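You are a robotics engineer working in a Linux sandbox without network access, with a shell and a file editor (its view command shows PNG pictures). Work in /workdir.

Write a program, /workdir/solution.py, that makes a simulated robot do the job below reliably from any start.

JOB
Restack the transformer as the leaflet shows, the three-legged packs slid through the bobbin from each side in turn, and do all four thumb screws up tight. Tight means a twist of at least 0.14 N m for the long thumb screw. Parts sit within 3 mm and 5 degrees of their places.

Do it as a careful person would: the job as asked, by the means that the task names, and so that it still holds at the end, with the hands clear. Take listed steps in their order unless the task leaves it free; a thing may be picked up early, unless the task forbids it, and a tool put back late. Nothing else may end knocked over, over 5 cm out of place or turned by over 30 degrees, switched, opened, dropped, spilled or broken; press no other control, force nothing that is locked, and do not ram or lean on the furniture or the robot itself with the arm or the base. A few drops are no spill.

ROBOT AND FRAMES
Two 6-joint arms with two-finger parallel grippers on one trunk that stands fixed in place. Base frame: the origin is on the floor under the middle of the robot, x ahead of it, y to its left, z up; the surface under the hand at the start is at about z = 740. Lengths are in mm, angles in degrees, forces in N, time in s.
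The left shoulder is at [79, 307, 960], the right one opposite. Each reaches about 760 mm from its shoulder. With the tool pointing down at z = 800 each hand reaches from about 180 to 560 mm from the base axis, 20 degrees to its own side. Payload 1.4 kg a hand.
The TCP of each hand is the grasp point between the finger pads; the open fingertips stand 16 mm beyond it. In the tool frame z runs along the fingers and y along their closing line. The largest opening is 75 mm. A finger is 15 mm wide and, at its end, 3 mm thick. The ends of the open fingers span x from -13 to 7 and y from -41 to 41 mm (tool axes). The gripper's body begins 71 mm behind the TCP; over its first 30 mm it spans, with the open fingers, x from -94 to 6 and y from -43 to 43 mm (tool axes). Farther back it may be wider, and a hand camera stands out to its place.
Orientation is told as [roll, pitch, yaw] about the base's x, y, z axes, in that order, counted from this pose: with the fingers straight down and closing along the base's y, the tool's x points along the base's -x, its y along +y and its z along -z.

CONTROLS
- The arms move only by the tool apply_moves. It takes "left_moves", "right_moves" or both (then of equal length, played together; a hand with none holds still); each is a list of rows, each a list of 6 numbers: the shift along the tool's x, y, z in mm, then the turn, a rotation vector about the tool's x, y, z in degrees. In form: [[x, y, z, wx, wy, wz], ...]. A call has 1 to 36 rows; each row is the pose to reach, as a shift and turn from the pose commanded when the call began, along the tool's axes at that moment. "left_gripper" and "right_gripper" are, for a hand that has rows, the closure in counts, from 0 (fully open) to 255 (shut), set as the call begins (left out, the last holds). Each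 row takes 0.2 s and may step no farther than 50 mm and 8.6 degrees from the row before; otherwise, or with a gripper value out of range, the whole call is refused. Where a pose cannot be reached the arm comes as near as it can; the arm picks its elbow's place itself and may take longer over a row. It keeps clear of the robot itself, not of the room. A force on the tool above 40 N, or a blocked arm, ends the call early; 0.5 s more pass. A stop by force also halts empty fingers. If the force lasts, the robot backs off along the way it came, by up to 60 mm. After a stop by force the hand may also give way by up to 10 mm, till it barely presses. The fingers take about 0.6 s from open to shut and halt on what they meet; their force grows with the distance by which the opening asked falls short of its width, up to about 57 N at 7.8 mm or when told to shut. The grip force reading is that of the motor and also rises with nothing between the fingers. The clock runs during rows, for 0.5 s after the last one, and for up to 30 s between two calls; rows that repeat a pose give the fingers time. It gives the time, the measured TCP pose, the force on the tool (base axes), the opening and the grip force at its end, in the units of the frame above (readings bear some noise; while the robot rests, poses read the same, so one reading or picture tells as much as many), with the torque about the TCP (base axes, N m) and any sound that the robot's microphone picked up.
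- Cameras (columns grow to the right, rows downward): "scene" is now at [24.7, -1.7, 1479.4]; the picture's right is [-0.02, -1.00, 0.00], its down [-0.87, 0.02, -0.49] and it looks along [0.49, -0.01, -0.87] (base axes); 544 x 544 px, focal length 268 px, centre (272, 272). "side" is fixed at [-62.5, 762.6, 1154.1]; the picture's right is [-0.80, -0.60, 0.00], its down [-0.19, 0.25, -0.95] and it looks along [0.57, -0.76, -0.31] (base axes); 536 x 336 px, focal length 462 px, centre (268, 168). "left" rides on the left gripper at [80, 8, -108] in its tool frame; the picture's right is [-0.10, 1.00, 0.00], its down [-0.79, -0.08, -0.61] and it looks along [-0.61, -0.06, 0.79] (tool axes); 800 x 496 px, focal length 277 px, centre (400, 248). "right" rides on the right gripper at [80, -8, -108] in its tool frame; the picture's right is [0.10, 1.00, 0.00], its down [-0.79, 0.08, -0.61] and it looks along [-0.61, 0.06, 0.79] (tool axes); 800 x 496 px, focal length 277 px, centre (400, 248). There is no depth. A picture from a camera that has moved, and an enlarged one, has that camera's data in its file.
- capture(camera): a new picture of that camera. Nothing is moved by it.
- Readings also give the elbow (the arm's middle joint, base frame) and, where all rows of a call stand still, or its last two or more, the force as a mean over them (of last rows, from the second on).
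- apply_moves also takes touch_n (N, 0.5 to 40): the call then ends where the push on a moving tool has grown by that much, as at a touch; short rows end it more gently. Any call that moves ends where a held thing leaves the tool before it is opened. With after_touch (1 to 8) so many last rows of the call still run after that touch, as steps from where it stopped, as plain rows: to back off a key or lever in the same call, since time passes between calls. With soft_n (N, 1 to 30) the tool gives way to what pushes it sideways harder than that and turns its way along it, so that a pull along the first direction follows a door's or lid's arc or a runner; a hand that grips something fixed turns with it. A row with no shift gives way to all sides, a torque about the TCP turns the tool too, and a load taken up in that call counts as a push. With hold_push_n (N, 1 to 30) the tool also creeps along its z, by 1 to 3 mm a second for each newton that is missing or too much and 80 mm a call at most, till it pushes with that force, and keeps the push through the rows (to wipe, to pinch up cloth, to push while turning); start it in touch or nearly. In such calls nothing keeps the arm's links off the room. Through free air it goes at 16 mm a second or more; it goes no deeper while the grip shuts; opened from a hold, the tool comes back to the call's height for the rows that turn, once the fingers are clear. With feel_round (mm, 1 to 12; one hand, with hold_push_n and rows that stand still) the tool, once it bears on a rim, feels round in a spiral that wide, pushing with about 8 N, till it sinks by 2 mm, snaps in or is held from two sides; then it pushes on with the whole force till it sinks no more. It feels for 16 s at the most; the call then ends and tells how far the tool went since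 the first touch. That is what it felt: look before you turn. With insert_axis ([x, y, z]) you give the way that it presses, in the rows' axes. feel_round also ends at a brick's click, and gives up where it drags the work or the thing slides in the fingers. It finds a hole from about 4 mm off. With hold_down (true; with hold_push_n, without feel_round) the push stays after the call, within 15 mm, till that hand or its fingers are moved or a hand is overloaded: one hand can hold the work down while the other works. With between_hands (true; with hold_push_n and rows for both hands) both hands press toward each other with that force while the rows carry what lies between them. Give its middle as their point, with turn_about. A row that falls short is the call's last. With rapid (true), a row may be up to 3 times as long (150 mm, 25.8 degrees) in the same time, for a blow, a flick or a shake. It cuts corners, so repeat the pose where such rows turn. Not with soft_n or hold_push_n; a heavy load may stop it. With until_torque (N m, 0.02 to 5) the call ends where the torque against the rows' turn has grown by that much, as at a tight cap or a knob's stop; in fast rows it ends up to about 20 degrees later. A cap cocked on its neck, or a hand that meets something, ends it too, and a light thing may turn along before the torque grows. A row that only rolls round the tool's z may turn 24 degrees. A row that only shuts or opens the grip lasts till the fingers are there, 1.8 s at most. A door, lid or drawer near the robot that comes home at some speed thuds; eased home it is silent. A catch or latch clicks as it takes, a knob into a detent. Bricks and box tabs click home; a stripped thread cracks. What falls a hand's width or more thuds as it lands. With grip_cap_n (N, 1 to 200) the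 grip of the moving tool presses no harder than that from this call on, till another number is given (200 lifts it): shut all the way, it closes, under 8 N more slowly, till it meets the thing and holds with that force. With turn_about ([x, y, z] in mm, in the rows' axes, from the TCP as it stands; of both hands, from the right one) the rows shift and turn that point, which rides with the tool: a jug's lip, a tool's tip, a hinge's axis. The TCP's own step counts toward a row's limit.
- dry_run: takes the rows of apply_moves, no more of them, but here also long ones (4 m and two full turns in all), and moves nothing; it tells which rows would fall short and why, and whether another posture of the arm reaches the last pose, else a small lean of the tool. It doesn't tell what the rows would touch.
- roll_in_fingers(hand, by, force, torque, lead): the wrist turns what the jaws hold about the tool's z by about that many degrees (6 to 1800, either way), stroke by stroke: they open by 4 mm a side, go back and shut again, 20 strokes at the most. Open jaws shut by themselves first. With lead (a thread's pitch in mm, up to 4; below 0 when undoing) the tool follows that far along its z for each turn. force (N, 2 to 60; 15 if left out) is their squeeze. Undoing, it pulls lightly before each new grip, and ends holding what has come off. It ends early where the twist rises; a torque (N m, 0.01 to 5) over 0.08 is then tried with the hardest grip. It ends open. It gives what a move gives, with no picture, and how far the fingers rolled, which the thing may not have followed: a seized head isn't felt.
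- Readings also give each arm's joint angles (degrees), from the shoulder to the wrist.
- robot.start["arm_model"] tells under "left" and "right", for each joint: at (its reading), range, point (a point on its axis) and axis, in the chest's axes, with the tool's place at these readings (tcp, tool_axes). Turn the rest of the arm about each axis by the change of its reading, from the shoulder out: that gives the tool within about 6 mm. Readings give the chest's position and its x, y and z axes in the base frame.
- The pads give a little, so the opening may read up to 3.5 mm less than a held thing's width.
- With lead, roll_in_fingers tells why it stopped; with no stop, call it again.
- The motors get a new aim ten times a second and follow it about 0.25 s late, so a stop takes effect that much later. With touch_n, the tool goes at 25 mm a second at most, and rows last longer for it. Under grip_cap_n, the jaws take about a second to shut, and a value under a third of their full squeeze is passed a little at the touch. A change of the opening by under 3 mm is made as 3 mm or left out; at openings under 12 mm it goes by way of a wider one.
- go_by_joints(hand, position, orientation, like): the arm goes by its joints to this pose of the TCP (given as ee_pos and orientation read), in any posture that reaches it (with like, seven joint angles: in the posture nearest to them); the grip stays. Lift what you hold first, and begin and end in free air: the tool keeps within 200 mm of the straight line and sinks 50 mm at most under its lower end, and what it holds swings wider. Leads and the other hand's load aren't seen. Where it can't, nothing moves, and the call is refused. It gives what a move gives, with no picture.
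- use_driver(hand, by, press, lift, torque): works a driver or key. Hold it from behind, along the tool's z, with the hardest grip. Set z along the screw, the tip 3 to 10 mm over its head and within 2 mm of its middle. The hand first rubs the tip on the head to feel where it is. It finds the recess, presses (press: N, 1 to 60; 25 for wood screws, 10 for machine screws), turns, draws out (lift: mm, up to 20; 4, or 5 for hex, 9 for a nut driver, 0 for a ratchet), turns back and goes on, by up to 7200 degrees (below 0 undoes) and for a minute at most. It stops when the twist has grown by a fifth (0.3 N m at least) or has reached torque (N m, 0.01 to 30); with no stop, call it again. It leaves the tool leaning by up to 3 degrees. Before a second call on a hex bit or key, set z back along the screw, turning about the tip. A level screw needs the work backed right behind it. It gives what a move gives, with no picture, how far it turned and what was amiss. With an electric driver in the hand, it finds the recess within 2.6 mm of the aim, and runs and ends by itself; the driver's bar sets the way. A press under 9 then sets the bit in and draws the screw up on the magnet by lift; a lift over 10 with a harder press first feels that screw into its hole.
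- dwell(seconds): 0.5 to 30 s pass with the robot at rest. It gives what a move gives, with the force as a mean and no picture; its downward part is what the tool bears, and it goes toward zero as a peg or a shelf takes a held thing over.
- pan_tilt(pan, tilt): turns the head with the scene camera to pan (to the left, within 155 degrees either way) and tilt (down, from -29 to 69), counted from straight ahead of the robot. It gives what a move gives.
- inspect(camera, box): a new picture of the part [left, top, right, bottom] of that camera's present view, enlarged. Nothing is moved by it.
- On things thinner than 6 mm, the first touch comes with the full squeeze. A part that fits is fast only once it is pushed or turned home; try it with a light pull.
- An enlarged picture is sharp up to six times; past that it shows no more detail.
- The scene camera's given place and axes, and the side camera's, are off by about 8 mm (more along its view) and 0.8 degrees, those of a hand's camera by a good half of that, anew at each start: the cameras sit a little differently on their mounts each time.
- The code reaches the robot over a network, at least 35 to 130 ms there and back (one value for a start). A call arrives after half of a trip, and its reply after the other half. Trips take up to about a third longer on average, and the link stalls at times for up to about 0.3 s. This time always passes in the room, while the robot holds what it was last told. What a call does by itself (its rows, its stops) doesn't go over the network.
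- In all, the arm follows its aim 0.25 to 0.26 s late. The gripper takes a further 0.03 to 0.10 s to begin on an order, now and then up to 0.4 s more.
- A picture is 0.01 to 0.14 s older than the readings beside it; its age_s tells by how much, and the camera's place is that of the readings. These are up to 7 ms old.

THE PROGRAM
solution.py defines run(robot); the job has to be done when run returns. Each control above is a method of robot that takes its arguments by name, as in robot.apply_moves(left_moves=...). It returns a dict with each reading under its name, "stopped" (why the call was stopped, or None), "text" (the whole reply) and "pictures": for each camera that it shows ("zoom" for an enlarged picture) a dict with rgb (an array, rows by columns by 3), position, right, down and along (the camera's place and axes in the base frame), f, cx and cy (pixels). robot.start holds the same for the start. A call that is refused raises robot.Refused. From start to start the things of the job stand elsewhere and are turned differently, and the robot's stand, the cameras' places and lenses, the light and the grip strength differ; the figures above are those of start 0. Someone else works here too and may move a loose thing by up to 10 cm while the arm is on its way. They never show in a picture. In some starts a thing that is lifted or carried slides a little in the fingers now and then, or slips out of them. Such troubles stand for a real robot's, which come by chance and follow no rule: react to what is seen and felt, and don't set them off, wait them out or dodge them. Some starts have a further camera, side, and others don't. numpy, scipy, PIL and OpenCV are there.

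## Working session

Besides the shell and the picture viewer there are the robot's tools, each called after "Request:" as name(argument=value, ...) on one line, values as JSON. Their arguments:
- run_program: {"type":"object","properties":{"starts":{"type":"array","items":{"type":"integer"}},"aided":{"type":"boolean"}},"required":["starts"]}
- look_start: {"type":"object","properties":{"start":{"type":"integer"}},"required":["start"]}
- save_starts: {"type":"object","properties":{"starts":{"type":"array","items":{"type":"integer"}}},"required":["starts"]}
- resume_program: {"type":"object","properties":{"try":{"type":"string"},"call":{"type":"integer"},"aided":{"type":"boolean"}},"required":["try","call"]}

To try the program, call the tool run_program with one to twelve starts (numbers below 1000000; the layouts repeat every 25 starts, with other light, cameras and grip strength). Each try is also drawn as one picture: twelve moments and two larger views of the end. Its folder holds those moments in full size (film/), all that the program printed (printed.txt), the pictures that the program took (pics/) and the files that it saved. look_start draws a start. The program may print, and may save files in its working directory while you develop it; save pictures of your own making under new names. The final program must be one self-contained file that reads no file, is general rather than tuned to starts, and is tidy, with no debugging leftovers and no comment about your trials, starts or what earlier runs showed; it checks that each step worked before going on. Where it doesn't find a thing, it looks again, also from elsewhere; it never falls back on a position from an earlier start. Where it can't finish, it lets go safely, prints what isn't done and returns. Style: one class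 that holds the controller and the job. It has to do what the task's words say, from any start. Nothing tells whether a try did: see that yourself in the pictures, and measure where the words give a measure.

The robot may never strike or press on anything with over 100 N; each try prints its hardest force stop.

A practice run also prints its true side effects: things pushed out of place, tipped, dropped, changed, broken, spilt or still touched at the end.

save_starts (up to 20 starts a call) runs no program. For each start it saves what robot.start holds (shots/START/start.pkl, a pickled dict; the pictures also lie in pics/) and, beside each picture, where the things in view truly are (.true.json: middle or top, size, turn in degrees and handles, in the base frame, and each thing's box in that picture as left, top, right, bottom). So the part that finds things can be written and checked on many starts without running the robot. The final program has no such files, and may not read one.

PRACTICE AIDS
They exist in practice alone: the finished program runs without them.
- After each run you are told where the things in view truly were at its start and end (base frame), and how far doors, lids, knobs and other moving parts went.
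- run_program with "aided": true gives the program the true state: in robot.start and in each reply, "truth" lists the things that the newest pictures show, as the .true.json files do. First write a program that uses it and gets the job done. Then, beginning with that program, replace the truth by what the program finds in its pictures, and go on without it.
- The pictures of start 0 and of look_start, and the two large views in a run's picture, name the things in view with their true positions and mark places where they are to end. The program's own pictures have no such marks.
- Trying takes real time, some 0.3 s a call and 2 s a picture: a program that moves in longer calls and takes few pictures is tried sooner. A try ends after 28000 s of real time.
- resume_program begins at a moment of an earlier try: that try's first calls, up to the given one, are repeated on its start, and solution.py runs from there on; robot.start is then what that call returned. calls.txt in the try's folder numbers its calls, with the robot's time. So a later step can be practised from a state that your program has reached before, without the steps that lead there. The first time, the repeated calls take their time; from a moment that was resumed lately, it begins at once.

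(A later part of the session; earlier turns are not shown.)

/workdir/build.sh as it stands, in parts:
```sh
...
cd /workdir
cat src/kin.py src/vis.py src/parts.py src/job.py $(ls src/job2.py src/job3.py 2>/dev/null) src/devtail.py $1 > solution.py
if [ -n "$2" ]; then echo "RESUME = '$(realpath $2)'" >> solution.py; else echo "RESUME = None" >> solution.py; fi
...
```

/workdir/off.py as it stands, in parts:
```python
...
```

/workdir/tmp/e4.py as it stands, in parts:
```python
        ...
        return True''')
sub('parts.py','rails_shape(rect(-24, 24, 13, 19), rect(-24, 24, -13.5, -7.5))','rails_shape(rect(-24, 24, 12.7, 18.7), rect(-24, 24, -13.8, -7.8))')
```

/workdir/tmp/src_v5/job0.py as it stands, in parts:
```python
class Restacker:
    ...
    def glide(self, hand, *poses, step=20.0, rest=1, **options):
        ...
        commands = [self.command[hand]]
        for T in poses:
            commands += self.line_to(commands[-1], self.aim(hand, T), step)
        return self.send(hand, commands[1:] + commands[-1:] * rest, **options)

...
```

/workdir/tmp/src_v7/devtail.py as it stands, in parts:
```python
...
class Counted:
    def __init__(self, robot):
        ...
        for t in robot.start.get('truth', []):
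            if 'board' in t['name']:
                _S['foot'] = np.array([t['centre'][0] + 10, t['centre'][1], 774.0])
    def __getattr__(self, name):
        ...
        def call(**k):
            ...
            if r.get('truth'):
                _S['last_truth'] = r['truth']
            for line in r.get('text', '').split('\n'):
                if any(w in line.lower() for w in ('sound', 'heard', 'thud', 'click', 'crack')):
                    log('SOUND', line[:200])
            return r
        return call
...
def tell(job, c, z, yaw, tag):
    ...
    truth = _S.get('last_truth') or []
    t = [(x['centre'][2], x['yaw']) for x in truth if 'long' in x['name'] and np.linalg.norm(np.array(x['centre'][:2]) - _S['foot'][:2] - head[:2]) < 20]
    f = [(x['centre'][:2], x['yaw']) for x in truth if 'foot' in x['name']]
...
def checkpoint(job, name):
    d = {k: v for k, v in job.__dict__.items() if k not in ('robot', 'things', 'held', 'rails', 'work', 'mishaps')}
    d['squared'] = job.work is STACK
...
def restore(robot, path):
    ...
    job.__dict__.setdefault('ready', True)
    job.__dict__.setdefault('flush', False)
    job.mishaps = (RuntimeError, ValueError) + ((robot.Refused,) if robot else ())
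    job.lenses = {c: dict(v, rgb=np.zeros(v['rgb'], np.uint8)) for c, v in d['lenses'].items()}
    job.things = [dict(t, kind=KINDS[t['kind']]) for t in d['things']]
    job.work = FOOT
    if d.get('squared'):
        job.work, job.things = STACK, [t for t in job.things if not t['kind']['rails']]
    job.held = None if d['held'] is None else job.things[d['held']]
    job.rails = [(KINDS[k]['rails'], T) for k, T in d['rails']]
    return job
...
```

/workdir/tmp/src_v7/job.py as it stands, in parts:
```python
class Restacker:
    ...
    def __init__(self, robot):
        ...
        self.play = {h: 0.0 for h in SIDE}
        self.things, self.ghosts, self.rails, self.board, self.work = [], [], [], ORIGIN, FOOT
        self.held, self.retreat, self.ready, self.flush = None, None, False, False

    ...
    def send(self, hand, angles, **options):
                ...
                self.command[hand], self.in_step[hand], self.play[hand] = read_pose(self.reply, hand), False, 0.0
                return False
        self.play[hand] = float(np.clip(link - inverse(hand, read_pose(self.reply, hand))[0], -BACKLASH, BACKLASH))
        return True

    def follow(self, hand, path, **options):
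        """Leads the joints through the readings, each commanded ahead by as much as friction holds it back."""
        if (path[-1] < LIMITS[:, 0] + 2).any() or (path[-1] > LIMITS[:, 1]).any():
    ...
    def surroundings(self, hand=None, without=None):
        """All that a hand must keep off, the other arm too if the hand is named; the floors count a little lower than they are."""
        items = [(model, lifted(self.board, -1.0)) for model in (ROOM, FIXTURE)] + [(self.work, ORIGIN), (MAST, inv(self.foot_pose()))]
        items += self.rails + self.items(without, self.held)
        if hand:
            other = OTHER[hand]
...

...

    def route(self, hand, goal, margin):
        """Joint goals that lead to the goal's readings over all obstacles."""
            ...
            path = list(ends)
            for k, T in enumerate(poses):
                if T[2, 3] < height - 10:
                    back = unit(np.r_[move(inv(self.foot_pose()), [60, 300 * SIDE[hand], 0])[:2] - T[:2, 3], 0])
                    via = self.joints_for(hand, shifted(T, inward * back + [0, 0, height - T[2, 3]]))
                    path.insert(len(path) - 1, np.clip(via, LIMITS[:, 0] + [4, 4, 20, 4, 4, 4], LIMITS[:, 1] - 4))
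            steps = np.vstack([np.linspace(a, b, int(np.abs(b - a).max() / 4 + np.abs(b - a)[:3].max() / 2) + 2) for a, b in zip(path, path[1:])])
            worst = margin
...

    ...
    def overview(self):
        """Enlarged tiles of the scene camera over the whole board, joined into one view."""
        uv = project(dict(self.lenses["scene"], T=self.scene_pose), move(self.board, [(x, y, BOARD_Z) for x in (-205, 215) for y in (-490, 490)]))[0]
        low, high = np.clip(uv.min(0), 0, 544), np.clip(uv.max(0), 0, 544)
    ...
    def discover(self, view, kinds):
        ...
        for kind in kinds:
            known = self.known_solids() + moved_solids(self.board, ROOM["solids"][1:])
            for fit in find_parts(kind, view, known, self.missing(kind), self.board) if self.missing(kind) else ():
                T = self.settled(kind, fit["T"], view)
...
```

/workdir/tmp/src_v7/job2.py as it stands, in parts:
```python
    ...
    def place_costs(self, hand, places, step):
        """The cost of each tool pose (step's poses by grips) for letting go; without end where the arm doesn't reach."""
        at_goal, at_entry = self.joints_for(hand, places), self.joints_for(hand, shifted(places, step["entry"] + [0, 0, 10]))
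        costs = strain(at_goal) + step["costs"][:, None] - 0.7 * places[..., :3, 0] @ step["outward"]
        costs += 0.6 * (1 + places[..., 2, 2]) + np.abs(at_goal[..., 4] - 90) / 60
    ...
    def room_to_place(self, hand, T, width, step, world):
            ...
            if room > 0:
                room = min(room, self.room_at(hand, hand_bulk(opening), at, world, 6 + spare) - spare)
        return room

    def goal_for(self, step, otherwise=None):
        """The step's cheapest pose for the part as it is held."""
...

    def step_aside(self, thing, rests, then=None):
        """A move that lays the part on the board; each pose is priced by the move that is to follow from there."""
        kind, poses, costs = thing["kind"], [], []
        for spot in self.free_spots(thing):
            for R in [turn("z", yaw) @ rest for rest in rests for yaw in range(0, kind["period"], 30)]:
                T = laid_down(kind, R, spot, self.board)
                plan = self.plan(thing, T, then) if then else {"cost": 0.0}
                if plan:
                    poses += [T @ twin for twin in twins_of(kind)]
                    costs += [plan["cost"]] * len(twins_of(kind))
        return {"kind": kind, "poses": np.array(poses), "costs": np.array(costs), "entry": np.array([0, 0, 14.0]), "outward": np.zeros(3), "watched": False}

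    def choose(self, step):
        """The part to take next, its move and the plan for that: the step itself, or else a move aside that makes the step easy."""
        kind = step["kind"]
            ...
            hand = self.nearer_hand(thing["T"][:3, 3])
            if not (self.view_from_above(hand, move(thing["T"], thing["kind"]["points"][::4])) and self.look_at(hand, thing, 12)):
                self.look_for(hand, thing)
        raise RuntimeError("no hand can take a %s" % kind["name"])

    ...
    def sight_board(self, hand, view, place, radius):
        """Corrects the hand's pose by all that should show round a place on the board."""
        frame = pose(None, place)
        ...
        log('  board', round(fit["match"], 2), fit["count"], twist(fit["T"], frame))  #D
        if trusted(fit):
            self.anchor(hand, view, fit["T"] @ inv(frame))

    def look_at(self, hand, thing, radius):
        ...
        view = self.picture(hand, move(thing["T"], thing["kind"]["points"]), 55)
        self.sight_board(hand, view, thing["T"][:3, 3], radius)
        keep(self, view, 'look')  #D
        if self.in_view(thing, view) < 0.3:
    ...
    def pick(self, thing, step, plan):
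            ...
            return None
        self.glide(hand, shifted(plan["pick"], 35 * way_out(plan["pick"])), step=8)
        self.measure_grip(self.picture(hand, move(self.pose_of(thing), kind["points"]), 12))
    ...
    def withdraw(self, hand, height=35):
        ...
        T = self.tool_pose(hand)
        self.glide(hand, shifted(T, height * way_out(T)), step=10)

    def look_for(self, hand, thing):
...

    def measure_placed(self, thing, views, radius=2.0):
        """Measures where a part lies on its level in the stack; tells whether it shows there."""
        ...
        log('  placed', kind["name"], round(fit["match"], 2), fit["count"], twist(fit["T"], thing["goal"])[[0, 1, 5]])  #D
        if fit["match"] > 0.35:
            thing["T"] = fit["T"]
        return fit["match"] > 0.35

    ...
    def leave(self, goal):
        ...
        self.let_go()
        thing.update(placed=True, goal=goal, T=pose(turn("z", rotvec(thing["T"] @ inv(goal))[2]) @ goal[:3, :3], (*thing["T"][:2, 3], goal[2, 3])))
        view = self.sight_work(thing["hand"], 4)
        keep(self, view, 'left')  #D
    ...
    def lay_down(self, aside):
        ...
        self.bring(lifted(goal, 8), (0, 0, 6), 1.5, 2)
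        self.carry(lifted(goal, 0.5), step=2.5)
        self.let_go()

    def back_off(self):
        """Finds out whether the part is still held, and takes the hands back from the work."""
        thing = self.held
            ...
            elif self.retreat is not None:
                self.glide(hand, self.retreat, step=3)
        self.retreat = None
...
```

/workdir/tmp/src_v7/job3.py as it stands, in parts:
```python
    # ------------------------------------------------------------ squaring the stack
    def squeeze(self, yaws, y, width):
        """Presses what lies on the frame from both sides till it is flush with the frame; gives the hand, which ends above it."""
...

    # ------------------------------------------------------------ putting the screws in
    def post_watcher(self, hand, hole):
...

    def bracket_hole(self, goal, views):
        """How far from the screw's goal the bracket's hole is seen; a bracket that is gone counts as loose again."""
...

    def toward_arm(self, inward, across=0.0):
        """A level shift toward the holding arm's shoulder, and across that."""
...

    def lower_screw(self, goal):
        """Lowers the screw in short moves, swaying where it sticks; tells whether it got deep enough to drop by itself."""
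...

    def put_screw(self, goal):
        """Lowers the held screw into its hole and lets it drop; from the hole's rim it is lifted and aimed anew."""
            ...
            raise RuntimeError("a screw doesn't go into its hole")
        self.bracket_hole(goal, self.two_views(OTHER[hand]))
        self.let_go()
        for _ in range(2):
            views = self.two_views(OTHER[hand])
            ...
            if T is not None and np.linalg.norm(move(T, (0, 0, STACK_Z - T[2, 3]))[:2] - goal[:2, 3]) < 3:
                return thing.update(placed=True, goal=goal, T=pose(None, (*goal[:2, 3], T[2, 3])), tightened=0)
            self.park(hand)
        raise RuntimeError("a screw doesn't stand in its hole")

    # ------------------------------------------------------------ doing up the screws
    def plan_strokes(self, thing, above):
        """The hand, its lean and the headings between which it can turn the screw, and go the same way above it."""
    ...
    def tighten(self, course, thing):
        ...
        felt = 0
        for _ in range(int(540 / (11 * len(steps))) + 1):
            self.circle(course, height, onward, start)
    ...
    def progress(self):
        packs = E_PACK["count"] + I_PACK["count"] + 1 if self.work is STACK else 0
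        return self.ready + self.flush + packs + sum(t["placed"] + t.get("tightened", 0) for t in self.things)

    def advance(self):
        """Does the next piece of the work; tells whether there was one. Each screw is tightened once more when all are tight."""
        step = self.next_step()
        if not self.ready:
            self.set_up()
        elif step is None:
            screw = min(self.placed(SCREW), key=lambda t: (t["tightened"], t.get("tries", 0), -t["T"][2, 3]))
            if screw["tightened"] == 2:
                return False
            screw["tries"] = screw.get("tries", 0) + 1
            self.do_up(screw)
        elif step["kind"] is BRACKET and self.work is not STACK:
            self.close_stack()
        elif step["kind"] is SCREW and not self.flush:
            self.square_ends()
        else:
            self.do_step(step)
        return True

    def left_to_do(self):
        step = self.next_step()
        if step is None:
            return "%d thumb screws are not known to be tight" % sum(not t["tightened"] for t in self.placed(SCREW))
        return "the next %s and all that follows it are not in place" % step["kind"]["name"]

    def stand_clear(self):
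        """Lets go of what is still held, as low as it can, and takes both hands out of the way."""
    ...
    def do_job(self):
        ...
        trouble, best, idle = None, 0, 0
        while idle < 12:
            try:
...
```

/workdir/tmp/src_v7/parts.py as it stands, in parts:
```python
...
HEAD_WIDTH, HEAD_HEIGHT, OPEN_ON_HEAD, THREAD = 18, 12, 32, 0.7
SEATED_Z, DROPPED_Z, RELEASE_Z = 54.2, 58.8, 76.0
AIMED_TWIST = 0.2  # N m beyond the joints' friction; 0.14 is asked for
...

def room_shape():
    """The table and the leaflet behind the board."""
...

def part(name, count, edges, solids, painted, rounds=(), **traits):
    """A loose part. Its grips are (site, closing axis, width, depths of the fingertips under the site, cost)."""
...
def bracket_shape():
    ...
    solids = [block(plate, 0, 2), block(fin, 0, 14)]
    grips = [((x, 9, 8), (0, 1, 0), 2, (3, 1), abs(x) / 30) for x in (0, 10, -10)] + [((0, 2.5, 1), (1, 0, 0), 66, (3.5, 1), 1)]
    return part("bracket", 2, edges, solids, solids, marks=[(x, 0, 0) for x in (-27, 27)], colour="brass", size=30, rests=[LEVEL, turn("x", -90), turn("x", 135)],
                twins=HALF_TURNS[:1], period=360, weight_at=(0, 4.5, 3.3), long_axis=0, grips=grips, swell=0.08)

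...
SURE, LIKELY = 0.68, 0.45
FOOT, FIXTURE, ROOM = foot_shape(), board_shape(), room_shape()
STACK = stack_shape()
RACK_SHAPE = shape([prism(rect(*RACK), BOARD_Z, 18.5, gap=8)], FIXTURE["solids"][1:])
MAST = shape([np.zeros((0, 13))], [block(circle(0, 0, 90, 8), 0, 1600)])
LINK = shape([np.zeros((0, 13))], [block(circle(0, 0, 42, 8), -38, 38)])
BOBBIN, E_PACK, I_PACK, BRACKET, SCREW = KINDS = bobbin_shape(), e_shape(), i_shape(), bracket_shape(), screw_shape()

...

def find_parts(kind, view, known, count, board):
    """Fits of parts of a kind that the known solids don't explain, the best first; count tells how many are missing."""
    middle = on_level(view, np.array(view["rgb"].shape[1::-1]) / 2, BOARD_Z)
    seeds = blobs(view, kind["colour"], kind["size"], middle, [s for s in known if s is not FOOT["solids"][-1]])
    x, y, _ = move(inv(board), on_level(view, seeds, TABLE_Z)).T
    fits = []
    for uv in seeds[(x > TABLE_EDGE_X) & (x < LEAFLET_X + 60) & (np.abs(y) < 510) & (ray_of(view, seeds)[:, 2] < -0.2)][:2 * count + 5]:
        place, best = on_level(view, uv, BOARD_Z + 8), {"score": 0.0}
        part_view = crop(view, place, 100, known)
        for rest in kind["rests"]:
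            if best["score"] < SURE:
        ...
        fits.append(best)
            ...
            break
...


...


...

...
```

```bash
cd /workdir && python3 - <<'E'
from sub import *
# brackets: plate grip
sub('parts.py','''    grips = [((x, 9, 8), (0, 1, 0), 2, (3, 1), abs(x) / 30) for x in (0, 10, -10)] + [((0, 2.5, 1), (1, 0, 0), 66, (3.5, 1), 1)]
''','''    grips = [((x, 9, 8), (0, 1, 0), 2, (3, 1), abs(x) / 30) for x in (0, 10, -10)] + [((0, 2.5, 1), (1, 0, 0), 66, (3.5, 1), 1)]
    grips += [((x, -2, 1), (0, 0, 1), 2, (3,), 1 + abs(x) / 30) for x in (0, 14, -14)]
''')
# finds
between_marks('parts.py','def find_parts(','def way_out(','''def find_parts(kind, view, known, count, board):
    """Fits of parts of a kind that the known solids don't explain, the best first; count tells how many are missing.
    A pack on its side is unlikely, and so is a part where the leaflet with its drawings may stand."""
    middle = on_level(view, np.array(view["rgb"].shape[1::-1]) / 2, BOARD_Z)
    known = [s for s in known if s is not FOOT["solids"][-1]] + moved_solids(board @ pose(None, (30, 0, 0)), LEAFLET["solids"])
    seeds = blobs(view, kind["colour"], kind["size"], middle, known)
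    x, y, _ = move(inv(board), on_level(view, seeds, BOARD_Z)).T
    inside = (x > TABLE_EDGE_X) & (np.abs(y) < 510) & (ray_of(view, seeds)[:, 2] < -0.2)
    fits = []
    for uv in [*seeds[inside & (x < LEAFLET_X)][:2 * count + 5], *seeds[inside & (x >= LEAFLET_X) & (x < LEAFLET_X + 45)][:4]]:
        place, best = on_level(view, uv, BOARD_Z + 8), {"score": 0.0}
        part_view = crop(view, place, 100, known[:-1])
        for rest in kind["rests"]:
            if best["score"] < SURE:
                rise = RAIL_HEIGHT if kind["rails"] and rest is LEVEL else 0.0
                place = on_level(view, uv, laid_down(kind, rest, place, board)[2, 3] + rise)
                guesses = [lifted(laid_down(kind, turn("z", yaw) @ rest, place, board), rise) for yaw in np.arange(0, kind["period"], 7.5)]
                fit = fit_part(kind, guesses, part_view, 0.4 * kind["size"] + 5, (8, 8, 3, 6, 6, 8))
                fit["x"] = (inv(board) @ fit.get("T", ORIGIN))[0, 3]
                fit["score"] -= 0.15 * bool(kind["rails"] and not rise) + 0.1 * (fit["x"] > LEAFLET_X - 12)
                best = max(best, fit, key=lambda item: item["score"])
        fits.append(best)
        if sum(fit["score"] > SURE for fit in fits) > count:
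            break
    found = []
    for fit in sorted(fits, key=lambda item: -item["score"]):
        if fit["score"] > LIKELY + 0.04 and fit["count"] > 35 and TABLE_EDGE_X < fit["x"] < LEAFLET_X + 30:
            if all(np.linalg.norm(fit["T"][:3, 3] - other["T"][:3, 3]) > 0.6 * kind["size"] for other in found):
                found.append(fit)
    return found


''')
between_marks('parts.py','def room_shape(','def part(','''def plain_shape(body):
    """A model that only takes up room."""
    return shape([np.zeros((0, 13))], [body])


''')
sub('parts.py','FOOT, FIXTURE, ROOM = foot_shape(), board_shape(), room_shape()','FOOT, FIXTURE = foot_shape(), board_shape()')
sub('parts.py','''MAST = shape([np.zeros((0, 13))], [block(circle(0, 0, 90, 8), 0, 1600)])
LINK = shape([np.zeros((0, 13))], [block(circle(0, 0, 42, 8), -38, 38)])
''','''TABLE = plain_shape(block(rect(-260, 600, -1000, 1000), TABLE_Z - 60, TABLE_Z))
LEAFLET = plain_shape(solid([(LEAFLET_X + dx + 0.48 * h, y, TABLE_Z + h) for dx in (0, 150) for y in (-300, 300) for h in (0, 290)]))
MAST, LINK = plain_shape(block(circle(0, 0, 90, 8), 0, 1600)), plain_shape(block(circle(0, 0, 42, 8), -38, 38))
''')
sub('job.py','''        items = [(model, lifted(self.board, -1.0)) for model in (ROOM, FIXTURE)] + [(self.work, ORIGIN), (MAST, inv(self.foot_pose()))]
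        items += self.rails + self.items(without, self.held)
''','''        farthest = max([LEAFLET_X - 18] + [move(inv(self.board) @ T, model["points"])[:, 0].max() for model, T in self.items(self.held)])
        items = [(model, lifted(self.board, -1.0)) for model in (TABLE, FIXTURE)] + [(LEAFLET, self.board @ pose(None, (farthest + 18 - LEAFLET_X, 0, 0)))]
        items += [(self.work, ORIGIN), (MAST, inv(self.foot_pose()))] + self.rails + self.items(without, self.held)
''')
sub('job.py','''            known = self.known_solids() + moved_solids(self.board, ROOM["solids"][1:])
            for fit in find_parts(kind, view, known, self.missing(kind), self.board) if self.missing(kind) else ():''','''            for fit in find_parts(kind, view, self.known_solids(), self.missing(kind), self.board) if self.missing(kind) else ():''')
sub('job.py','for x in (-205, 215) for y in (-490, 490)','for x in (TABLE_EDGE_X, LEAFLET_X + 55) for y in (-490, 490)')
# reach
sub('job.py','''    def route(self, hand, goal, margin):''','''    def within_reach(self, hand, T, inward=0):
        """The joints for a pose, which is drawn toward the shoulder and turned as far as the arm needs."""
        back = unit(np.r_[move(inv(self.foot_pose()), [60, 300 * SIDE[hand], 0])[:2] - T[:2, 3], 0])
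        q = self.joints_for(hand, np.array([shifted(T, d * back) for d in range(inward, inward + 150, 2)]))
        return np.clip(q[np.argmax(q[:, 2] > 25)], LIMITS[:, 0] + 4, LIMITS[:, 1] - 2)

    def glide_near(self, hand, T, step):
        """Moves the tool to a pose, or as near to it as the arm reaches."""
        self.glide(hand, self.fix[hand] @ self.modelled(hand, self.within_reach(hand, T)), step=step)

    def route(self, hand, goal, margin):''')
sub('job.py','''                    back = unit(np.r_[move(inv(self.foot_pose()), [60, 300 * SIDE[hand], 0])[:2] - T[:2, 3], 0])
                    via = self.joints_for(hand, shifted(T, inward * back + [0, 0, height - T[2, 3]]))
                    path.insert(len(path) - 1, np.clip(via, LIMITS[:, 0] + [4, 4, 20, 4, 4, 4], LIMITS[:, 1] - 4))
''','''                    path.insert(len(path) - 1, self.within_reach(hand, lifted(T, height - T[2, 3]), inward))
''')
sub('job.py','            for k, T in enumerate(poses):\n','            for T in poses:\n')
sub('job2.py','        self.glide(hand, shifted(T, height * way_out(T)), step=10)\n','        self.glide_near(hand, shifted(T, height * way_out(T)), 10)\n')
sub('job2.py','''        self.glide(hand, shifted(plan["pick"], 35 * way_out(plan["pick"])), step=8)''','''        self.glide_near(hand, shifted(plan["pick"], 35 * way_out(plan["pick"])), 8)''')
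sub('job2.py','''                self.glide(hand, self.retreat, step=3)''','''                self.glide_near(hand, self.retreat, 3)''')
sub('job2.py','''self.joints_for(hand, shifted(places, step["entry"] + [0, 0, 10]))
        costs = strain(at_goal) + step''','''self.joints_for(hand, shifted(places, step["entry"] + 7 * step["outward"] + [0, 0, 15]))
        costs = np.maximum(strain(at_goal), strain(at_entry)) + step''')
# doubtful board fit
sub('job2.py','''        """Corrects the hand's pose by all that should show round a place on the board."""''','''        """Corrects the hand's pose by all that should show round a place on the board; gives the correction if it is too doubtful to make."""''')
sub('job2.py','''        if trusted(fit):
            self.anchor(hand, view, fit["T"] @ inv(frame))
''','''        return self.anchor(hand, view, fit["T"] @ inv(frame)) if trusted(fit) else fit["T"] @ inv(frame)
''')
sub('job2.py','''        self.sight_board(hand, view, thing["T"][:3, 3], radius)
''','''        doubtful = self.sight_board(hand, view, thing["T"][:3, 3], radius)
''')
sub('job2.py','''            return False
        thing["T"] = T
''','''            return False
        if doubtful is not None and np.linalg.norm((doubtful @ thing["T"] - T)[:2, 3]) < 1.5:
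            self.anchor(hand, view, doubtful)
            T = self.settled(thing["kind"], inv(doubtful) @ T, view)
        thing["T"] = T
''')
# choose fallback
sub('job2.py','''            if not (self.view_from_above(hand, move(thing["T"], thing["kind"]["points"][::4])) and self.look_at(hand, thing, 12)):
                self.look_for(hand, thing)
''','''            if self.view_from_above(hand, move(thing["T"], thing["kind"]["points"][::4])):
                self.look_at(hand, thing, 12)
            self.look_for(hand, thing)
''')
# tilted lay-down
between_marks('job2.py','    def step_aside(','    def choose(','''    def step_aside(self, thing, rests, then=None):
        """A move that lays the part on the board; each pose is priced by the move that is to follow from there.
        A straight pack or a bracket may be let go aslant, since it tips onto its broad face."""
        kind, poses, costs = thing["kind"], [], []
        for spot in self.free_spots(thing):
            for rest, yaw in [(rest, yaw) for rest in rests for yaw in range(0, kind["period"], 30)]:
                plan = self.plan(thing, laid_down(kind, turn("z", yaw) @ rest, spot, self.board), then) if then else {"cost": 0.0}
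                for slant in (0, 22, -22, 42, -42)[:5 if rest is LEVEL and kind["long_axis"] == 0 else 1] if plan else ():
                    T = laid_down(kind, turn("z", yaw) @ rest @ turn("x", slant), spot, self.board)
                    poses += [T @ twin for twin in twins_of(kind)]
                    costs += [plan["cost"] + abs(slant) / 20] * len(twins_of(kind))
        return {"kind": kind, "poses": np.array(poses), "costs": np.array(costs), "entry": np.array([0, 0, 14.0]), "outward": np.zeros(3), "watched": False}

''')
sub('job2.py','''        self.carry(lifted(goal, 0.5), step=2.5)
        self.let_go()
''','''        self.carry(lifted(goal, 0.5), step=2.5)
        self.let_go()
        if thing["kind"]["long_axis"] == 0 and max((goal @ twin)[2, 2] for twin in thing["kind"]["twins"]) > 0.7:
            thing["T"] = laid_down(thing["kind"], turn("z", bearing(goal[:3, 0])), thing["T"][:2, 3], self.board)
''')
# tightening
sub('job3.py','range(int(540 / (11 * len(steps))) + 1)','range(int(900 / (11 * len(steps))) + 1)')
sub('devtail.py',"""            if 'board' in t['name']:
                _S['foot'] = np.array([t['centre'][0] + 10, t['centre'][1], 774.0])""","""            if 'board' in t['name']:
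                _S['foot'] = np.array([t['centre'][0] + 10, t['centre'][1], 774.0])""")
sub('devtail.py',"""                _S['last_truth'] = r['truth']
""","""                _S['last_truth'] = r['truth']
                for t in r['truth']:
                    if 'foot' not in _S and ('board' in t['name'] or 'foot' in t['name']):
                        _S['foot'] = np.array([t['centre'][0] + 10 * ('board' in t['name']), t['centre'][1], 774.0])
""")
sub('devtail.py',"_S['foot'][:2] - head[:2]","_S.get('foot', np.zeros(3))[:2] - head[:2]")
E
grep -n "ROOM" src/*.py dev.py; python3 t62.py 035_start8 035_start10 035_start13 2>&1 | grep -v "^  " | cut -c1-150
```

```text
035_start8 [418.  29. 772.] [  0.  -21.7  32. ]
[  45. -403.] left picks 110 able 0 placeable 0 room -99 n room 0
[  45. -403.] right picks 110 able 68 placeable 0 room 6 n room 56
035_start10 [421. -63. 772.] [  0.  -21.7  32. ]
[-99. 412.] left picks 110 able 61 placeable 9 room 6 n room 60
[-99. 412.] right picks 110 able 0 placeable 0 room -99 n room 0
035_start13 [510.  84. 774.] [  0.  -21.7  32. ]
[  79. -407.] left picks 110 able 0 placeable 0 room -99 n room 0
[  79. -407.] right picks 110 able 16 placeable 0 room 6 n room 16
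```

```bash
cd /workdir && cat > t64.py <<'E'
exec(open('/workdir/t62.py').read().split("if __name__")[0])
import time
def chain(job,step,n=4):
    out=[]
    job.view_from_above=lambda *a:False; job.look_for=lambda *a:None
    for k in range(n):
        t0=time.time()
        try: thing,mv,plan=job.choose(step)
        except RuntimeError as e: out.append(str(e)); break
        g=plan['goal']
        out.append('%s %s c%.1f w%d q%s -> %s up%.2f %.0fs'%('STEP' if mv is step else 'ASIDE',plan['hand'][0],plan['cost'],plan['width'],job.joints_for(plan['hand'],plan['pick']).round().astype(int),g[:2,3].round(),g[2,2],time.time()-t0))
        if mv is step: break
        thing['T']=g
        if thing['kind']['long_axis']==0 and max((g@tw)[2,2] for tw in thing['kind']['twins'])>0.7:
            thing['T']=laid_down(thing['kind'],turn('z',bearing(g[:3,0])),g[:2,3],job.board)
    return out
if __name__=='__main__':
  for run in sys.argv[1:]:
    job=last_state(run); step=job.next_step()
    print(run,[twist(t['T'],ORIGIN).round() for t in job.loose(step['kind'])])
    for l in chain(job,step): print('   ',l)
E
python3 t64.py 035_start8 035_start10 035_start13 035_start5 2>&1 | cut -c1-170
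```

```text
035_start8 [array([  45., -403.,  -23.,    2., -127.,  126.])]
    ASIDE r c7.3 w66 q[ -16   50   84   58   66 -103] -> [-110.  -90.] up0.74 4s
    STEP l c2.3 w2 q[-54  44  91  41 108  66] -> [  0. -22.] up1.00 0s
035_start10 [array([-99., 412., -22., -90.,  -5.,  10.])]
    ASIDE l c6.8 w66 q[ 18  23 131  34 117  99] -> [-110.   90.] up0.74 3s
    STEP r c1.9 w2 q[ 47  40 100  44  93 107] -> [  0. -22.] up1.00 0s
035_start13 [array([  79., -407.,  -23.,   -8.,  126., -125.])]
    ASIDE r c7.6 w2 q[-4 56 73 27 85 -8] -> [-125.  -90.] up0.74 3s
    STEP r c2.1 w2 q[ 33  49  84  46  55 -87] -> [  0. -22.] up1.00 0s
035_start5 [array([-112., -374.,  -22.,   -0.,    1.,  105.]), array([ -41.,  427.,  -34.,    0.,   -0., -146.])]
    ASIDE l c1.7 w2 q[36 54 79 50 89  4] -> [-110.  -60.] up1.00 3s
    STEP l c1.6 w2 q[-48  35 109  39  91  73] -> [ 0. 22.] up1.00 0s
```

```bash
cd /workdir && cat > t65.py <<'E'
exec(open('/workdir/off.py').read())
log=lambda *a:None
for run in sys.argv[1:]:
    job=restore(None,sorted(glob.glob(f'/workdir/runs/{run}/state_*.pkl'))[-1]); job.work=STACK
    V=[v for v in views(run) if v['tag'] in('work','left') and any(t['kind']==4 and t['placed'] for t in v['things']) ]
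    calls=sorted(set(v['call'] for v in V)); out=[]
    for c in calls[::3]:
        vs=[v for v in V if v['call']==c][:2]
        job.things=[dict(t,kind=KINDS[t['kind']]) for t in vs[0]['things']]; job.held=None
        for b in job.placed(BRACKET):
            if any(s['goal'][1,3]*b['goal'][1,3]>0 for s in job.placed(SCREW)):
                cs=[crop(v,b['goal'][:3,3],80,job.known_solids(b)) for v in vs]
                sh=[float(np.ravel(colour_shares(BRACKET,b['goal'],v,scale_for(v,b['goal'][:3,3],0.6)[0],0))[0]) for v in cs]
                f=refine(BRACKET,b['T'],cs,(2,2,.01,.01,.01,3),None,(1,.6,.4,.3))
                out.append('%d%s:%s/%d'%(c,'+' if b['goal'][1,3]>0 else '-',','.join('%d'%(100*s) for s in sh),100*f['match']))
    print(run[2:],' '.join(out))
E
python3 t65.py 035_start12 031_start2 031_start3 035_start0 035_start7 035_start9 2>&1 | cut -c1-420
```

```text
5_start12 429-:32,16/20 440-:30,0/21 489+:75,71/35 489-:21,17/15 499+:76,66/44 499-:22,21/16 527+:78,80/43 527-:48,0/20 544+:81,84/42 544-:50,22/20
1_start2 491-:77,0/42 510-:76,0/33 538-:81,25/32 538+:87,62/50 585-:77,29/25 585+:89,78/53 595-:75,33/23 595+:83,80/57 605-:76,29/23 605+:86,80/56 618-:76,26/19 618+:85,76/56 631-:75,40/24 631+:87,78/57 646-:78,25/20 646+:83,67/56 657-:78,38/23 657+:90,77/57
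1_start3 598-:41,0/19 615-:10,0/15
5_start0 483-:86,80/42 496-:88,71/36 513-:84,82/42 554-:84,76/36 554+:80,74/46 598-:78,70/47 598+:88,74/41 612-:78,66/46 612+:91,74/41 631-:85,40/39 631+:87,71/43
5_start7 599-:81,83/42 615-:83,90/42 626-:85,82/42 640-:79,82/42 691+:88,80/35 691-:71,0/38 762+:88,69/39 762-:92,74/43
5_start9 521-:85,75/43 539-:84,80/42 591-:83,89/39 591+:80,77/41 639-:84,83/41 639+:89,84/47 656-:79,62/33 656+:89,81/46
```

```bash
cd /workdir && python3 - <<'E'
from sub import *
between_marks('job3.py','    def squeeze(','    # ------------------------------------------------------------ putting the screws in','''    def straddle(self, site, yaws):
        """Brings a hand, wide open, over a site on the stack; gives the hand, its pose for a squeeze there, and its view."""
        world, options = self.surroundings(), []
        hover = max(STACK_Z + 13 - site[2], 28)
        for hand in SIDE:
            for yaw, pitch in [(yaw, pitch) for yaw in yaws for pitch in range(-48, 1, 8)]:
                T = top_grip(np.array(site, float), yaw, pitch)
                q = self.joints_for(hand, np.array([T, lifted(T, hover + 18)]))
                if reserve(q).min() > 4 and self.room_at(hand, hand_bulk(75), T, world, 6) > 1.5:
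                    options.append((strain(q).sum() + abs(pitch) / 40 + np.abs(q[1] - self.joints(hand)).max() / 200, hand, T))
        if not options:
            raise RuntimeError("no hand can square the stack")
        _, hand, T = min(options, key=lambda option: option[0])
        log('SQUARE', hand, self.joints_for(hand, T).round(), twist(T, ORIGIN))  #D
        self.park(OTHER[hand])
        self.travel(hand, lifted(T, hover + 18))
        self.jaws(hand, 75)
        for radius, tolerance in ((8, 1.5), (3, 0.8)):
            view = self.sight_work(hand, radius)
            self.approach(hand, lifted(T, hover - 4), (0, 0, 6), tolerance, tries=3)
        keep(self, view, 'over')  #D
        return hand, T, view

    def squeeze(self, hand, T, width, force=25):
        """Presses the stack from both sides, to that width at the most; gives a view of it from above."""
        above = self.tool_pose(hand)[2, 3] + 13 - T[2, 3]
        self.approach(hand, T, (0, 0, 6), 0.7, tries=3)
        found = self.jaws(hand, 0, 8, grip_cap_n=force)
        log('  squeezed', found, self.reply[hand + "_grip_force"], truths([0, 0, 16], 36))  #D
        self.jaws(hand, 75, 3)
        self.glide(hand, lifted(T, above), step=10)
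        if found > width:
            raise RuntimeError("the stack doesn't close up")
        return self.sight_work(hand, 5)

    def close_stack(self):
        """Presses each straight pack and its three-legged one together; from then on the packs count as one body with the foot."""
        hand, T, _ = self.straddle((0, 0, -1), (0,))
        view = self.squeeze(hand, T, 58.5 if self.placed(BRACKET) else 56.5)
        self.packs = [dict(t, T=t["goal"]) for t in self.things if t["kind"]["rails"] and t["placed"]]
        self.things, self.work = [t for t in self.things if not t["kind"]["rails"]], STACK
        self.measure_placed(self.placed(BOBBIN)[0], [view])

    def square_ends(self, bracket):
        """Brings the ends of the packs and of a bracket flush, so that their holes are in line."""
        hand, T, _ = self.straddle((0, 0.9 * bracket["goal"][1, 3], -1), (90, -90))
        bracket["T"][0, 3] *= 0.5
        self.measure_placed(bracket, [self.squeeze(hand, T, 67.5)], 3)
        bracket["flush"] = True

    def press_brackets(self):
        """Presses the brackets against the bobbin, since they lie close to tipping off the stack; one that has tipped counts as loose again."""
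        hand, T, view = self.straddle((-10 if self.placed(SCREW) else 0, 0, STACK_Z + 6), (0,))
        for bracket in self.placed(BRACKET):
            if not (self.measure_placed(bracket, [view], 3) or self.measure_placed(bracket, [self.sight_work(hand, 5)], 5)):
                self.things = [t for t in self.things if t is not bracket]
                return
        view = self.squeeze(hand, T, 64.5, 12)
        keep(self, view, 'pressed')  #D
        for bracket in self.placed(BRACKET):
            self.measure_placed(bracket, [view], 3)
            bracket["snug"] = True

    def take_out(self, screw):
        """Draws out a screw round which a bracket has swung off the stack, and sees whether the straight pack under that has stayed."""
        aside = self.step_aside(screw, SCREW["rests"])
        plan = self.plan(screw, screw["T"], aside)
        if plan is None:
            raise RuntimeError("no hand can draw a screw out again")
        hand, height = plan["hand"], screw["T"][2, 3]
        self.park(OTHER[hand])
        self.travel(hand, lifted(plan["pick"], 30))
        self.jaws(hand, plan["opening"])
        self.sight_work(hand, 8)
        if self.grasp(hand, screw, lifted(plan["pick"], self.sight_head(hand, screw) - height), plan["width"], plan["opening"]):
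            self.glide_near(hand, lifted(self.tool_pose(hand), 52), 4)
            self.lay_down(aside)
            self.things, self.work = self.things + self.packs, FOOT
            pack = max(self.placed(I_PACK), key=lambda t: t["goal"][2, 3])
            hand = self.nearer_hand(pack["T"][:3, 3])
            if self.view_from_above(hand, move(pack["T"], I_PACK["points"][::4])) and not self.measure_placed(pack, [self.sight_work(hand, 8)], 3):
                self.things = [t for t in self.things if t is not pack]
            self.survey()

''')
between_marks('job3.py','    def bracket_hole(','    def toward_arm(','''    def beside(self, kind, T):
        """The placed parts of a kind on the same side of the bobbin as T."""
        return [t for t in self.placed(kind) if t["goal"][1, 3] * T[1, 3] > 0]

    def bracket_hole(self, goal, views):
        """How far from the screw's goal the bracket's hole is seen."""
        bracket = self.beside(BRACKET, goal)[0]
        if not (self.measure_placed(bracket, views, 3) or self.beside(SCREW, goal) or self.measure_placed(bracket, self.two_views(OTHER[self.held["hand"]]), 6)):
            bracket["snug"] = False
            raise RuntimeError("a bracket doesn't show in its place")
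        holes = move(bracket["T"], [(x, 0, 0) for x in (HOLE_X, -HOLE_X)]) - goal[:3, 3]
        return min(holes * [1, 1, 0], key=np.linalg.norm)

''')
between_marks('job3.py','    def lower_screw(','    def put_screw(','''    def lowest_release(self, goal):
        """How far under the goal the hand has room to take a bracket's first screw, which would kick the bracket if it dropped far."""
        hand, world, depth = self.held["hand"], self.surroundings(), 0
        while depth < DEEPER and not self.beside(SCREW, goal):
            T = lifted(goal, -depth - 2) @ inv(self.held["grip"])
            if reserve(self.joints_for(hand, T)) < 3 or self.room_at(hand, hand_bulk(OPEN_ON_HEAD), T, world, 6) < 4:
                break
            depth += 2
        return -depth

    def lower_screw(self, goal):
        """Lowers the screw in short moves, swaying where it sticks; tells whether it got deep enough to drop by itself."""
        def height():
            return self.pose_of(self.held)[2, 3] - goal[2, 3]

        start, lowest, stuck = self.pose_of(self.held), self.lowest_release(goal), 0
        sways = np.array([(0.7, 0), (2.2, 0), (1.5, 1.4), (1.5, -1.4), (0, 0)])
        self.carry(lifted(start, 16.3 - height()), step=1.5)
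        self.is_at(lifted(start, 16.3 - start[2, 3] + goal[2, 3]), 1)  #D
        while height() > lowest + (2.5 if lowest else 4) and stuck < (len(sways) if height() > 9 else 3 if lowest else 1):
            before = height()
            sway = self.toward_arm(*sways[stuck]) * (1 if before > 9 else 0.6)
            self.carry(shifted(goal, sway + [0, 0, max(before - 3.8, lowest - 1)]), step=1.3)
            log('  lower', stuck, lowest, round(before, 1), round(height(), 1), move(self.pose_of(self.held), (0, 0, -60)), self.pose_of(self.held)[:2, 3])  #D
            stuck = stuck + 1 if height() > before - 1.6 else 0
            if stuck and height() > 9:
                self.sight_load(3)
        if height() < 10 and (stuck or np.linalg.norm((self.pose_of(self.held) - goal)[:2, 3]) > 0.9):
            self.carry(lifted(goal, height() + 0.3), step=1.3)
            log('  centred', move(self.pose_of(self.held), (0, 0, -60)), self.pose_of(self.held)[:2, 3])  #D
        return height() < 10

''')
sub('job3.py','''                return thing.update(placed=True, goal=goal, T=pose(None, (*goal[:2, 3], T[2, 3])), tightened=0)
''','''                thing.update(placed=True, goal=goal, T=pose(None, (*goal[:2, 3], T[2, 3])), tightened=0)
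                return self.watch_brackets(views)
''')
sub('job3.py','''        self.bracket_hole(goal, self.two_views(OTHER[hand]))
        self.let_go()
''','''        self.let_go()
''')
sub('job3.py','''    # ------------------------------------------------------------ doing up the screws
''','''    def watch_brackets(self, views):
        """Notes a bracket with one screw in it that has crept outward or doesn't show."""
        for bracket in self.placed(BRACKET):
            if len(self.beside(SCREW, bracket["goal"])) == 1:
                bracket["snug"] = self.measure_placed(bracket, views, 3) and abs(bracket["T"][1, 3]) < HOLE_Y + 0.3

    # ------------------------------------------------------------ doing up the screws
''')
sub('job3.py','''        return self.ready + self.flush + packs + sum(t["placed"] + t.get("tightened", 0) for t in self.things)''',
'''        return self.ready + packs + sum(t["placed"] * (1 + t.get("flush", 0) + t.get("tightened", 0)) for t in self.things)''')
sub('job3.py','''        step = self.next_step()
        if not self.ready:''','''        step, brackets = self.next_step(), self.placed(BRACKET)
        strays = [t for t in self.placed(SCREW) if not self.beside(BRACKET, t["goal"])]
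        if not self.ready:''')
sub('job3.py','''        elif step["kind"] is BRACKET and self.work is not STACK:
            self.close_stack()
        elif step["kind"] is SCREW and not self.flush:
            self.square_ends()
''','''        elif strays:
            self.take_out(strays[0])
        elif step["kind"] is BRACKET and self.work is not STACK:
            self.close_stack()
        elif step["kind"] is SCREW and not all(t["flush"] for t in brackets):
            self.square_ends(min(brackets, key=lambda t: t["flush"]))
        elif step["kind"] is SCREW and not all(t["snug"] for t in brackets):
            self.press_brackets()
''')
sub('job2.py','''        thing.update(placed=True, goal=goal, T=pose(turn("z", rotvec(thing["T"] @ inv(goal))[2]) @ goal[:3, :3], (*thing["T"][:2, 3], goal[2, 3])))
''','''        T = pose(turn("z", rotvec(thing["T"] @ inv(goal))[2]) @ goal[:3, :3], (*thing["T"][:2, 3], goal[2, 3]))
        thing.update(placed=True, goal=goal, T=T, flush=False, snug=False)
''')
sub('job.py','''        self.things, self.ghosts, self.rails, self.board, self.work = [], [], [], ORIGIN, FOOT
        self.held, self.retreat, self.ready, self.flush = None, None, False, False''','''        self.things, self.packs, self.ghosts, self.rails, self.board, self.work = [], [], [], [], ORIGIN, FOOT
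        self.held, self.retreat, self.ready = None, None, False''')
sub('parts.py','SEATED_Z, DROPPED_Z, RELEASE_Z = 54.2, 58.8, 76.0','SEATED_Z, DROPPED_Z, RELEASE_Z, DEEPER = 54.2, 58.8, 76.0, 16')
sub('parts.py','''        if axis is None:
            lines''','''        if axis is None and T[2, 2] > 0.99:
            lines = [(turn("z", yaw)[:, 0], 0.0) for yaw in range(0, 180, 15)]
        elif axis is None:
            lines''')
sub('parts.py','''            "watched": kind is SCREW}''','''            "watched": kind is SCREW, "deep": kind is SCREW and goal[0, 3] > 0}''')
sub('job2.py','''                room = min(room, self.room_at(hand, hand_bulk(opening), at, world, 6 + spare) - spare)
        return room''','''                room = min(room, self.room_at(hand, hand_bulk(opening), at, world, 6 + spare) - spare)
        if step.get("deep") and room > 1.1:
            room = min(room, max(1.1, 2 + self.room_at(hand, hand_bulk(wide), lifted(T, -DEEPER), world, 6) / 1.5))
        return room''')
sub('devtail.py',"not in ('robot', 'things', 'held', 'rails', 'work', 'mishaps')}","not in ('robot', 'things', 'held', 'rails', 'work', 'mishaps', 'packs')}\n    d['packs'] = [_flat(t) for t in job.packs]")
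sub('devtail.py',"    job.__dict__.setdefault('flush', False)\n","")
sub('devtail.py',"    job.work = FOOT\n","""    job.work = FOOT
    job.packs = [dict(t, kind=KINDS[t['kind']]) for t in d['packs']] if 'packs' in d else [dict(kind=s['kind'], T=s['poses'][0], goal=s['poses'][0], placed=True) for s in leaflet_steps()[1:9]]
    for t in job.things:
        t.setdefault('flush', d.get('flush', False) and t['kind'] is BRACKET), t.setdefault('snug', False)
""")
E
cat > t66.py <<'E'
exec(open('/workdir/t62.py').read().split("if __name__")[0])
import time
for run in sys.argv[1:]:
    job=state(run,'p14'); out=[]
    for k in range(2):
        step=job.next_step(); t0=time.time()
        thing,mv,plan=job.choose(step)
        if mv is not step:
            thing['T']=plan['goal']; out.append('aside'); thing,mv,plan=job.choose(step)
        thing.update(hand=plan['hand'],grip=inv(plan['pick'])@thing['T'],width=plan['width']); job.held=thing
        P=plan['goal']@inv(thing['grip'])
        out.append('%s c%.1f pitch%.0f cam%+.1f low%d %.0fs'%(plan['hand'][0],plan['cost'],np.degrees(np.arcsin(-P[2,2])),P[2,0],job.lowest_release(plan['goal']),time.time()-t0))
        job.held=None; thing.update(placed=True,goal=plan['goal'],T=pose(None,(*plan['goal'][:2,3],59)))
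    t0=time.time(); a=job.step_aside(thing,SCREW['rests']); p=job.plan(thing,thing['T'],a)
    print(run,job.foot_pose()[:2,3].round(),out,'out:',p and (p['hand'],round(p['cost'],1),p['width']),round(time.time()-t0))
E
python3 t66.py 035_start0 035_start1 035_start3 035_start4 035_start7 035_start9 035_start12 2>&1 | cut -c1-200
```

```text
035_start0 [511.  24.] ['aside', 'l c1.8 pitch22 cam-0.9 low-16 14s', 'aside', 'l c1.7 pitch22 cam-0.9 low-16 13s'] out: ('left', np.float64(2.0), np.int64(18)) 3
035_start1 [413. -83.] ['r c4.0 pitch23 cam+0.9 low-16 1s', 'aside', 'l c2.2 pitch22 cam-0.9 low-16 25s'] out: ('left', np.float64(2.0), np.int64(18)) 9
035_start3 [518.  43.] ['r c1.7 pitch20 cam-0.9 low-16 1s', 'r c5.0 pitch16 cam-1.0 low-16 1s'] out: ('left', np.float64(1.9), np.int64(18)) 3
035_start4 [421.  36.] ['r c1.6 pitch21 cam-0.9 low-16 2s', 'r c2.5 pitch21 cam-0.9 low-16 1s'] out: ('right', np.float64(2.1), np.int64(18)) 9
035_start7 [499.  80.] ['r c1.4 pitch19 cam-0.9 low-16 1s', 'r c2.8 pitch23 cam-0.9 low-16 0s'] out: ('left', np.float64(2.0), np.int64(18)) 5
035_start9 [414. 129.] ['aside', 'l c2.6 pitch22 cam-0.9 low-16 15s', 'aside', 'r c2.7 pitch22 cam-0.9 low-16 10s'] out: ('right', np.float64(2.1), np.int64(18)) 8
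035_start12 [406.  27.] ['r c1.8 pitch21 cam-0.9 low-16 1s', 'r c3.4 pitch23 cam-0.9 low-16 2s'] out: ('right', np.float64(2.2), np.int64(18)) 10
```

```bash
cd /workdir && python3 - <<'E'
from sub import *
between_marks('job3.py','    def press_brackets(','    # ------------------------------------------------------------ putting the screws in','''    def press_brackets(self):
        """Presses the brackets against the bobbin, since they lie close to tipping off the stack; one that has tipped counts as loose again."""
        screws = self.placed(SCREW)
        hand, T, view = self.straddle((-10 if screws else 0, 0, STACK_Z + 6), (0,))
        for bracket in self.placed(BRACKET):
            seen = self.measure_placed(bracket, [view], 3) or self.measure_placed(bracket, [self.sight_work(hand, 5)], 5, 0.3)
            bracket["placed"] = bool(seen and abs(bracket["T"][0, 3]) < 3.5)
        if len(screws) < 3 and not self.loose(BRACKET):
            view = self.squeeze(hand, T, 64.5, 12)
            keep(self, view, 'pressed')  #D
            for bracket in self.placed(BRACKET):
                self.measure_placed(bracket, [view], 3)
        for bracket in self.placed(BRACKET):
            bracket["snug"] = not self.loose(BRACKET)

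    def take_out(self, screw):
        """Draws out a screw round which a bracket has swung off the stack, and lays it on the board."""
        aside = self.step_aside(screw, SCREW["rests"])
        plan = self.plan(screw, screw["T"], aside)
        if plan is None:
            raise RuntimeError("no hand can draw a screw out again")
        hand, height = plan["hand"], screw["T"][2, 3]
        self.park(OTHER[hand])
        self.travel(hand, lifted(plan["pick"], 30))
        self.jaws(hand, plan["opening"])
        self.sight_work(hand, 8)
        if self.grasp(hand, screw, lifted(plan["pick"], self.sight_head(hand, screw) - height), plan["width"], plan["opening"]):
            self.glide_near(hand, lifted(self.tool_pose(hand), 52), 4)
            self.lay_down(aside)
            self.check_top_pack()
            self.survey()

    def check_top_pack(self):
        """Lists the packs one by one again if the top straight one has gone along with its bracket."""
        pack, things = max([t for t in self.packs if t["kind"] is I_PACK], key=lambda t: t["T"][2, 3]), self.things
        hand = self.nearer_hand(pack["T"][:3, 3])
        if self.work is STACK and not self.beside(BRACKET, pack["T"]) + self.beside(SCREW, pack["T"]):
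            if self.view_from_above(hand, move(pack["T"], I_PACK["points"][::4])):
                view = self.sight_work(hand, 8)
                keep(self, view, 'pack')  #D
                self.things, self.work = things + self.packs, FOOT
                pack["placed"] = self.measure_placed(pack, [view], 3) and np.linalg.norm(twist(pack["T"], pack["goal"])) < 4
                if pack["placed"]:
                    self.things, self.work = things, STACK

''')
sub('job2.py','def measure_placed(self, thing, views, radius=2.0):','def measure_placed(self, thing, views, radius=2.0, least=0.35):')
sub('job2.py','''        if fit["match"] > 0.35:
            thing["T"] = fit["T"]
        return fit["match"] > 0.35''','''        if fit["match"] > least:
            thing["T"] = fit["T"]
        return fit["match"] > least''')
sub('job3.py','''        bracket = self.beside(BRACKET, goal)[0]
        if not (self.measure_placed(bracket, views, 3) or self.beside(SCREW, goal) or self.measure_placed(bracket, self.two_views(OTHER[self.held["hand"]]), 6)):
            bracket["snug"] = False
''','''        bracket, least = self.beside(BRACKET, goal)[0], 0.27 if self.beside(SCREW, goal) else 0.33
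        if not (self.measure_placed(bracket, views, 3) or self.measure_placed(bracket, self.two_views(OTHER[self.held["hand"]]), 5, least) or bracket.get("doubted")):
            bracket.update(snug=False, doubted=True)
''')
sub('job2.py','T=T, flush=False, snug=False)','T=T, flush=False, snug=False, doubted=False)')
sub('job3.py','bracket.get("doubted")','bracket["doubted"]')
sub('devtail.py',"t.setdefault('snug', False)","t.setdefault('snug', False), t.setdefault('doubted', False)")
between_marks('job3.py','    def watch_brackets(','    # ------------------------------------------------------------ doing up','''    def watch_brackets(self, views):
        """Notes a bracket with a screw in it that has crept outward or doesn't show."""
        for bracket in self.placed(BRACKET):
            if self.beside(SCREW, bracket["goal"]):
                seen = self.measure_placed(bracket, views, 3, 0.3)
                bracket["snug"] = seen and (abs(bracket["T"][1, 3]) < HOLE_Y + 0.3 or len(self.placed(SCREW)) > 2)

''')
between_marks('job3.py','    def advance(','    def left_to_do(','''    def advance(self):
        """Does the next piece of the work; tells whether there was one. Each screw is tightened once more when all are tight."""
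        step, brackets = self.next_step(), self.placed(BRACKET)
        kind = step["kind"] if step else SCREW
        strays = [t for t in self.placed(SCREW) if not self.beside(BRACKET, t["goal"])]
        if not self.ready:
            self.set_up()
        elif strays:
            self.take_out(strays[0])
        elif kind is BRACKET and self.work is not STACK:
            self.close_stack()
        elif kind is SCREW and not all(t["flush"] for t in brackets):
            self.square_ends(min(brackets, key=lambda t: t["flush"]))
        elif kind is SCREW and not all(t["snug"] for t in brackets):
            self.press_brackets()
        elif step:
            self.do_step(step)
        else:
            screw = min(self.placed(SCREW), key=lambda t: (t["tightened"], t.get("tries", 0), -t["T"][2, 3]))
            if screw["tightened"] == 2:
                return False
            screw["tries"] = screw.get("tries", 0) + 1
            self.do_up(screw)
        return True

''')
sub('job3.py','while idle < 12:','while idle < 16:')
E
cat t63.py; ./lr.sh 035_start7 780 1200 "TROUB|TWIST|COURSE" | head -30; grep -l "doesn't get tight" runs/035*/log.txt
```

```text
import re,sys,numpy as np
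for run in sys.argv[1:]:
    cur=None;rows=[]
    def flush():
        if cur and rows:
            a=np.array(rows); g=a[a[:,0]<20]; o=a[a[:,0]>=20]
            f=lambda m:'%s..%s'%(m[:,1:4].min(0).round().astype(int),m[:,1:4].max(0).round().astype(int)) if len(m) else ''
            print(run[4:],cur,len(g),'shut',f(g),'open',f(o))
    for l in open(f'/workdir/runs/{run}/log.txt'):
        if 'COURSE' in l:
            flush(); rows=[]; cur=re.sub(r'\s+',' ',l.split('COURSE')[1].strip()); cur=l[7:11]+' '+cur
        m=re.search(r'circle .* o ([\d.]+) .* miss \[([^\]]*)\]',l)
        if m: rows.append([float(m[1])]+[float(x) for x in m[2].split()])
    flush()
826 TROUBLE the left arm was stopped: stopped in row 15 (left hand): the held thing left the tool; the commanded pose is now the m
832 COURSE left -15 80.0 -115.0 [-27.5 -22. ]
895 TWIST [0.0 0.0 0.0 0.0 0.0] 0.3 2
898 COURSE left -24 55.0 -100.0 [27.5 22. ]
957 TWIST [0.0 0.0 0.0 0.0 0.0] 0.2 2
960 COURSE left -15 85.0 -110.0 [-27.5 22. ]
1019 TWIST [0.0 -0.0 0.0 0.0 0.0] 0.0 0
1032 TWIST [0.0 -0.0 0.0 0.0 0.0] 0.3 2
1035 COURSE left -33 45.0 -95.0 [27.5 -22. ]
1060 TWIST [0.0 0.0 0.0 0.0 0.0] 0.2 2
1063 COURSE left -24 55.0 -100.0 [27.5 22. ]
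1087 TWIST [0.0 0.0 0.0 0.0 0.0] 0.3 2
1090 COURSE left -15 80.0 -115.0 [-27.5 -22. ]
1112 TWIST [0.0 0.0 0.0 0.0 -0.0] 0.3 2
1115 COURSE left -15 85.0 -110.0 [-27.5 22. ]
1137 TWIST [0.0 0.0 0.0 0.0 0.0] 0.3 2
1140 COURSE left -33 45.0 -100.0 [27.5 -22. ]
1163 TWIST [0.0 0.0 0.0 0.0 0.0] 0.3 2
runs/035_start9/log.txt
```

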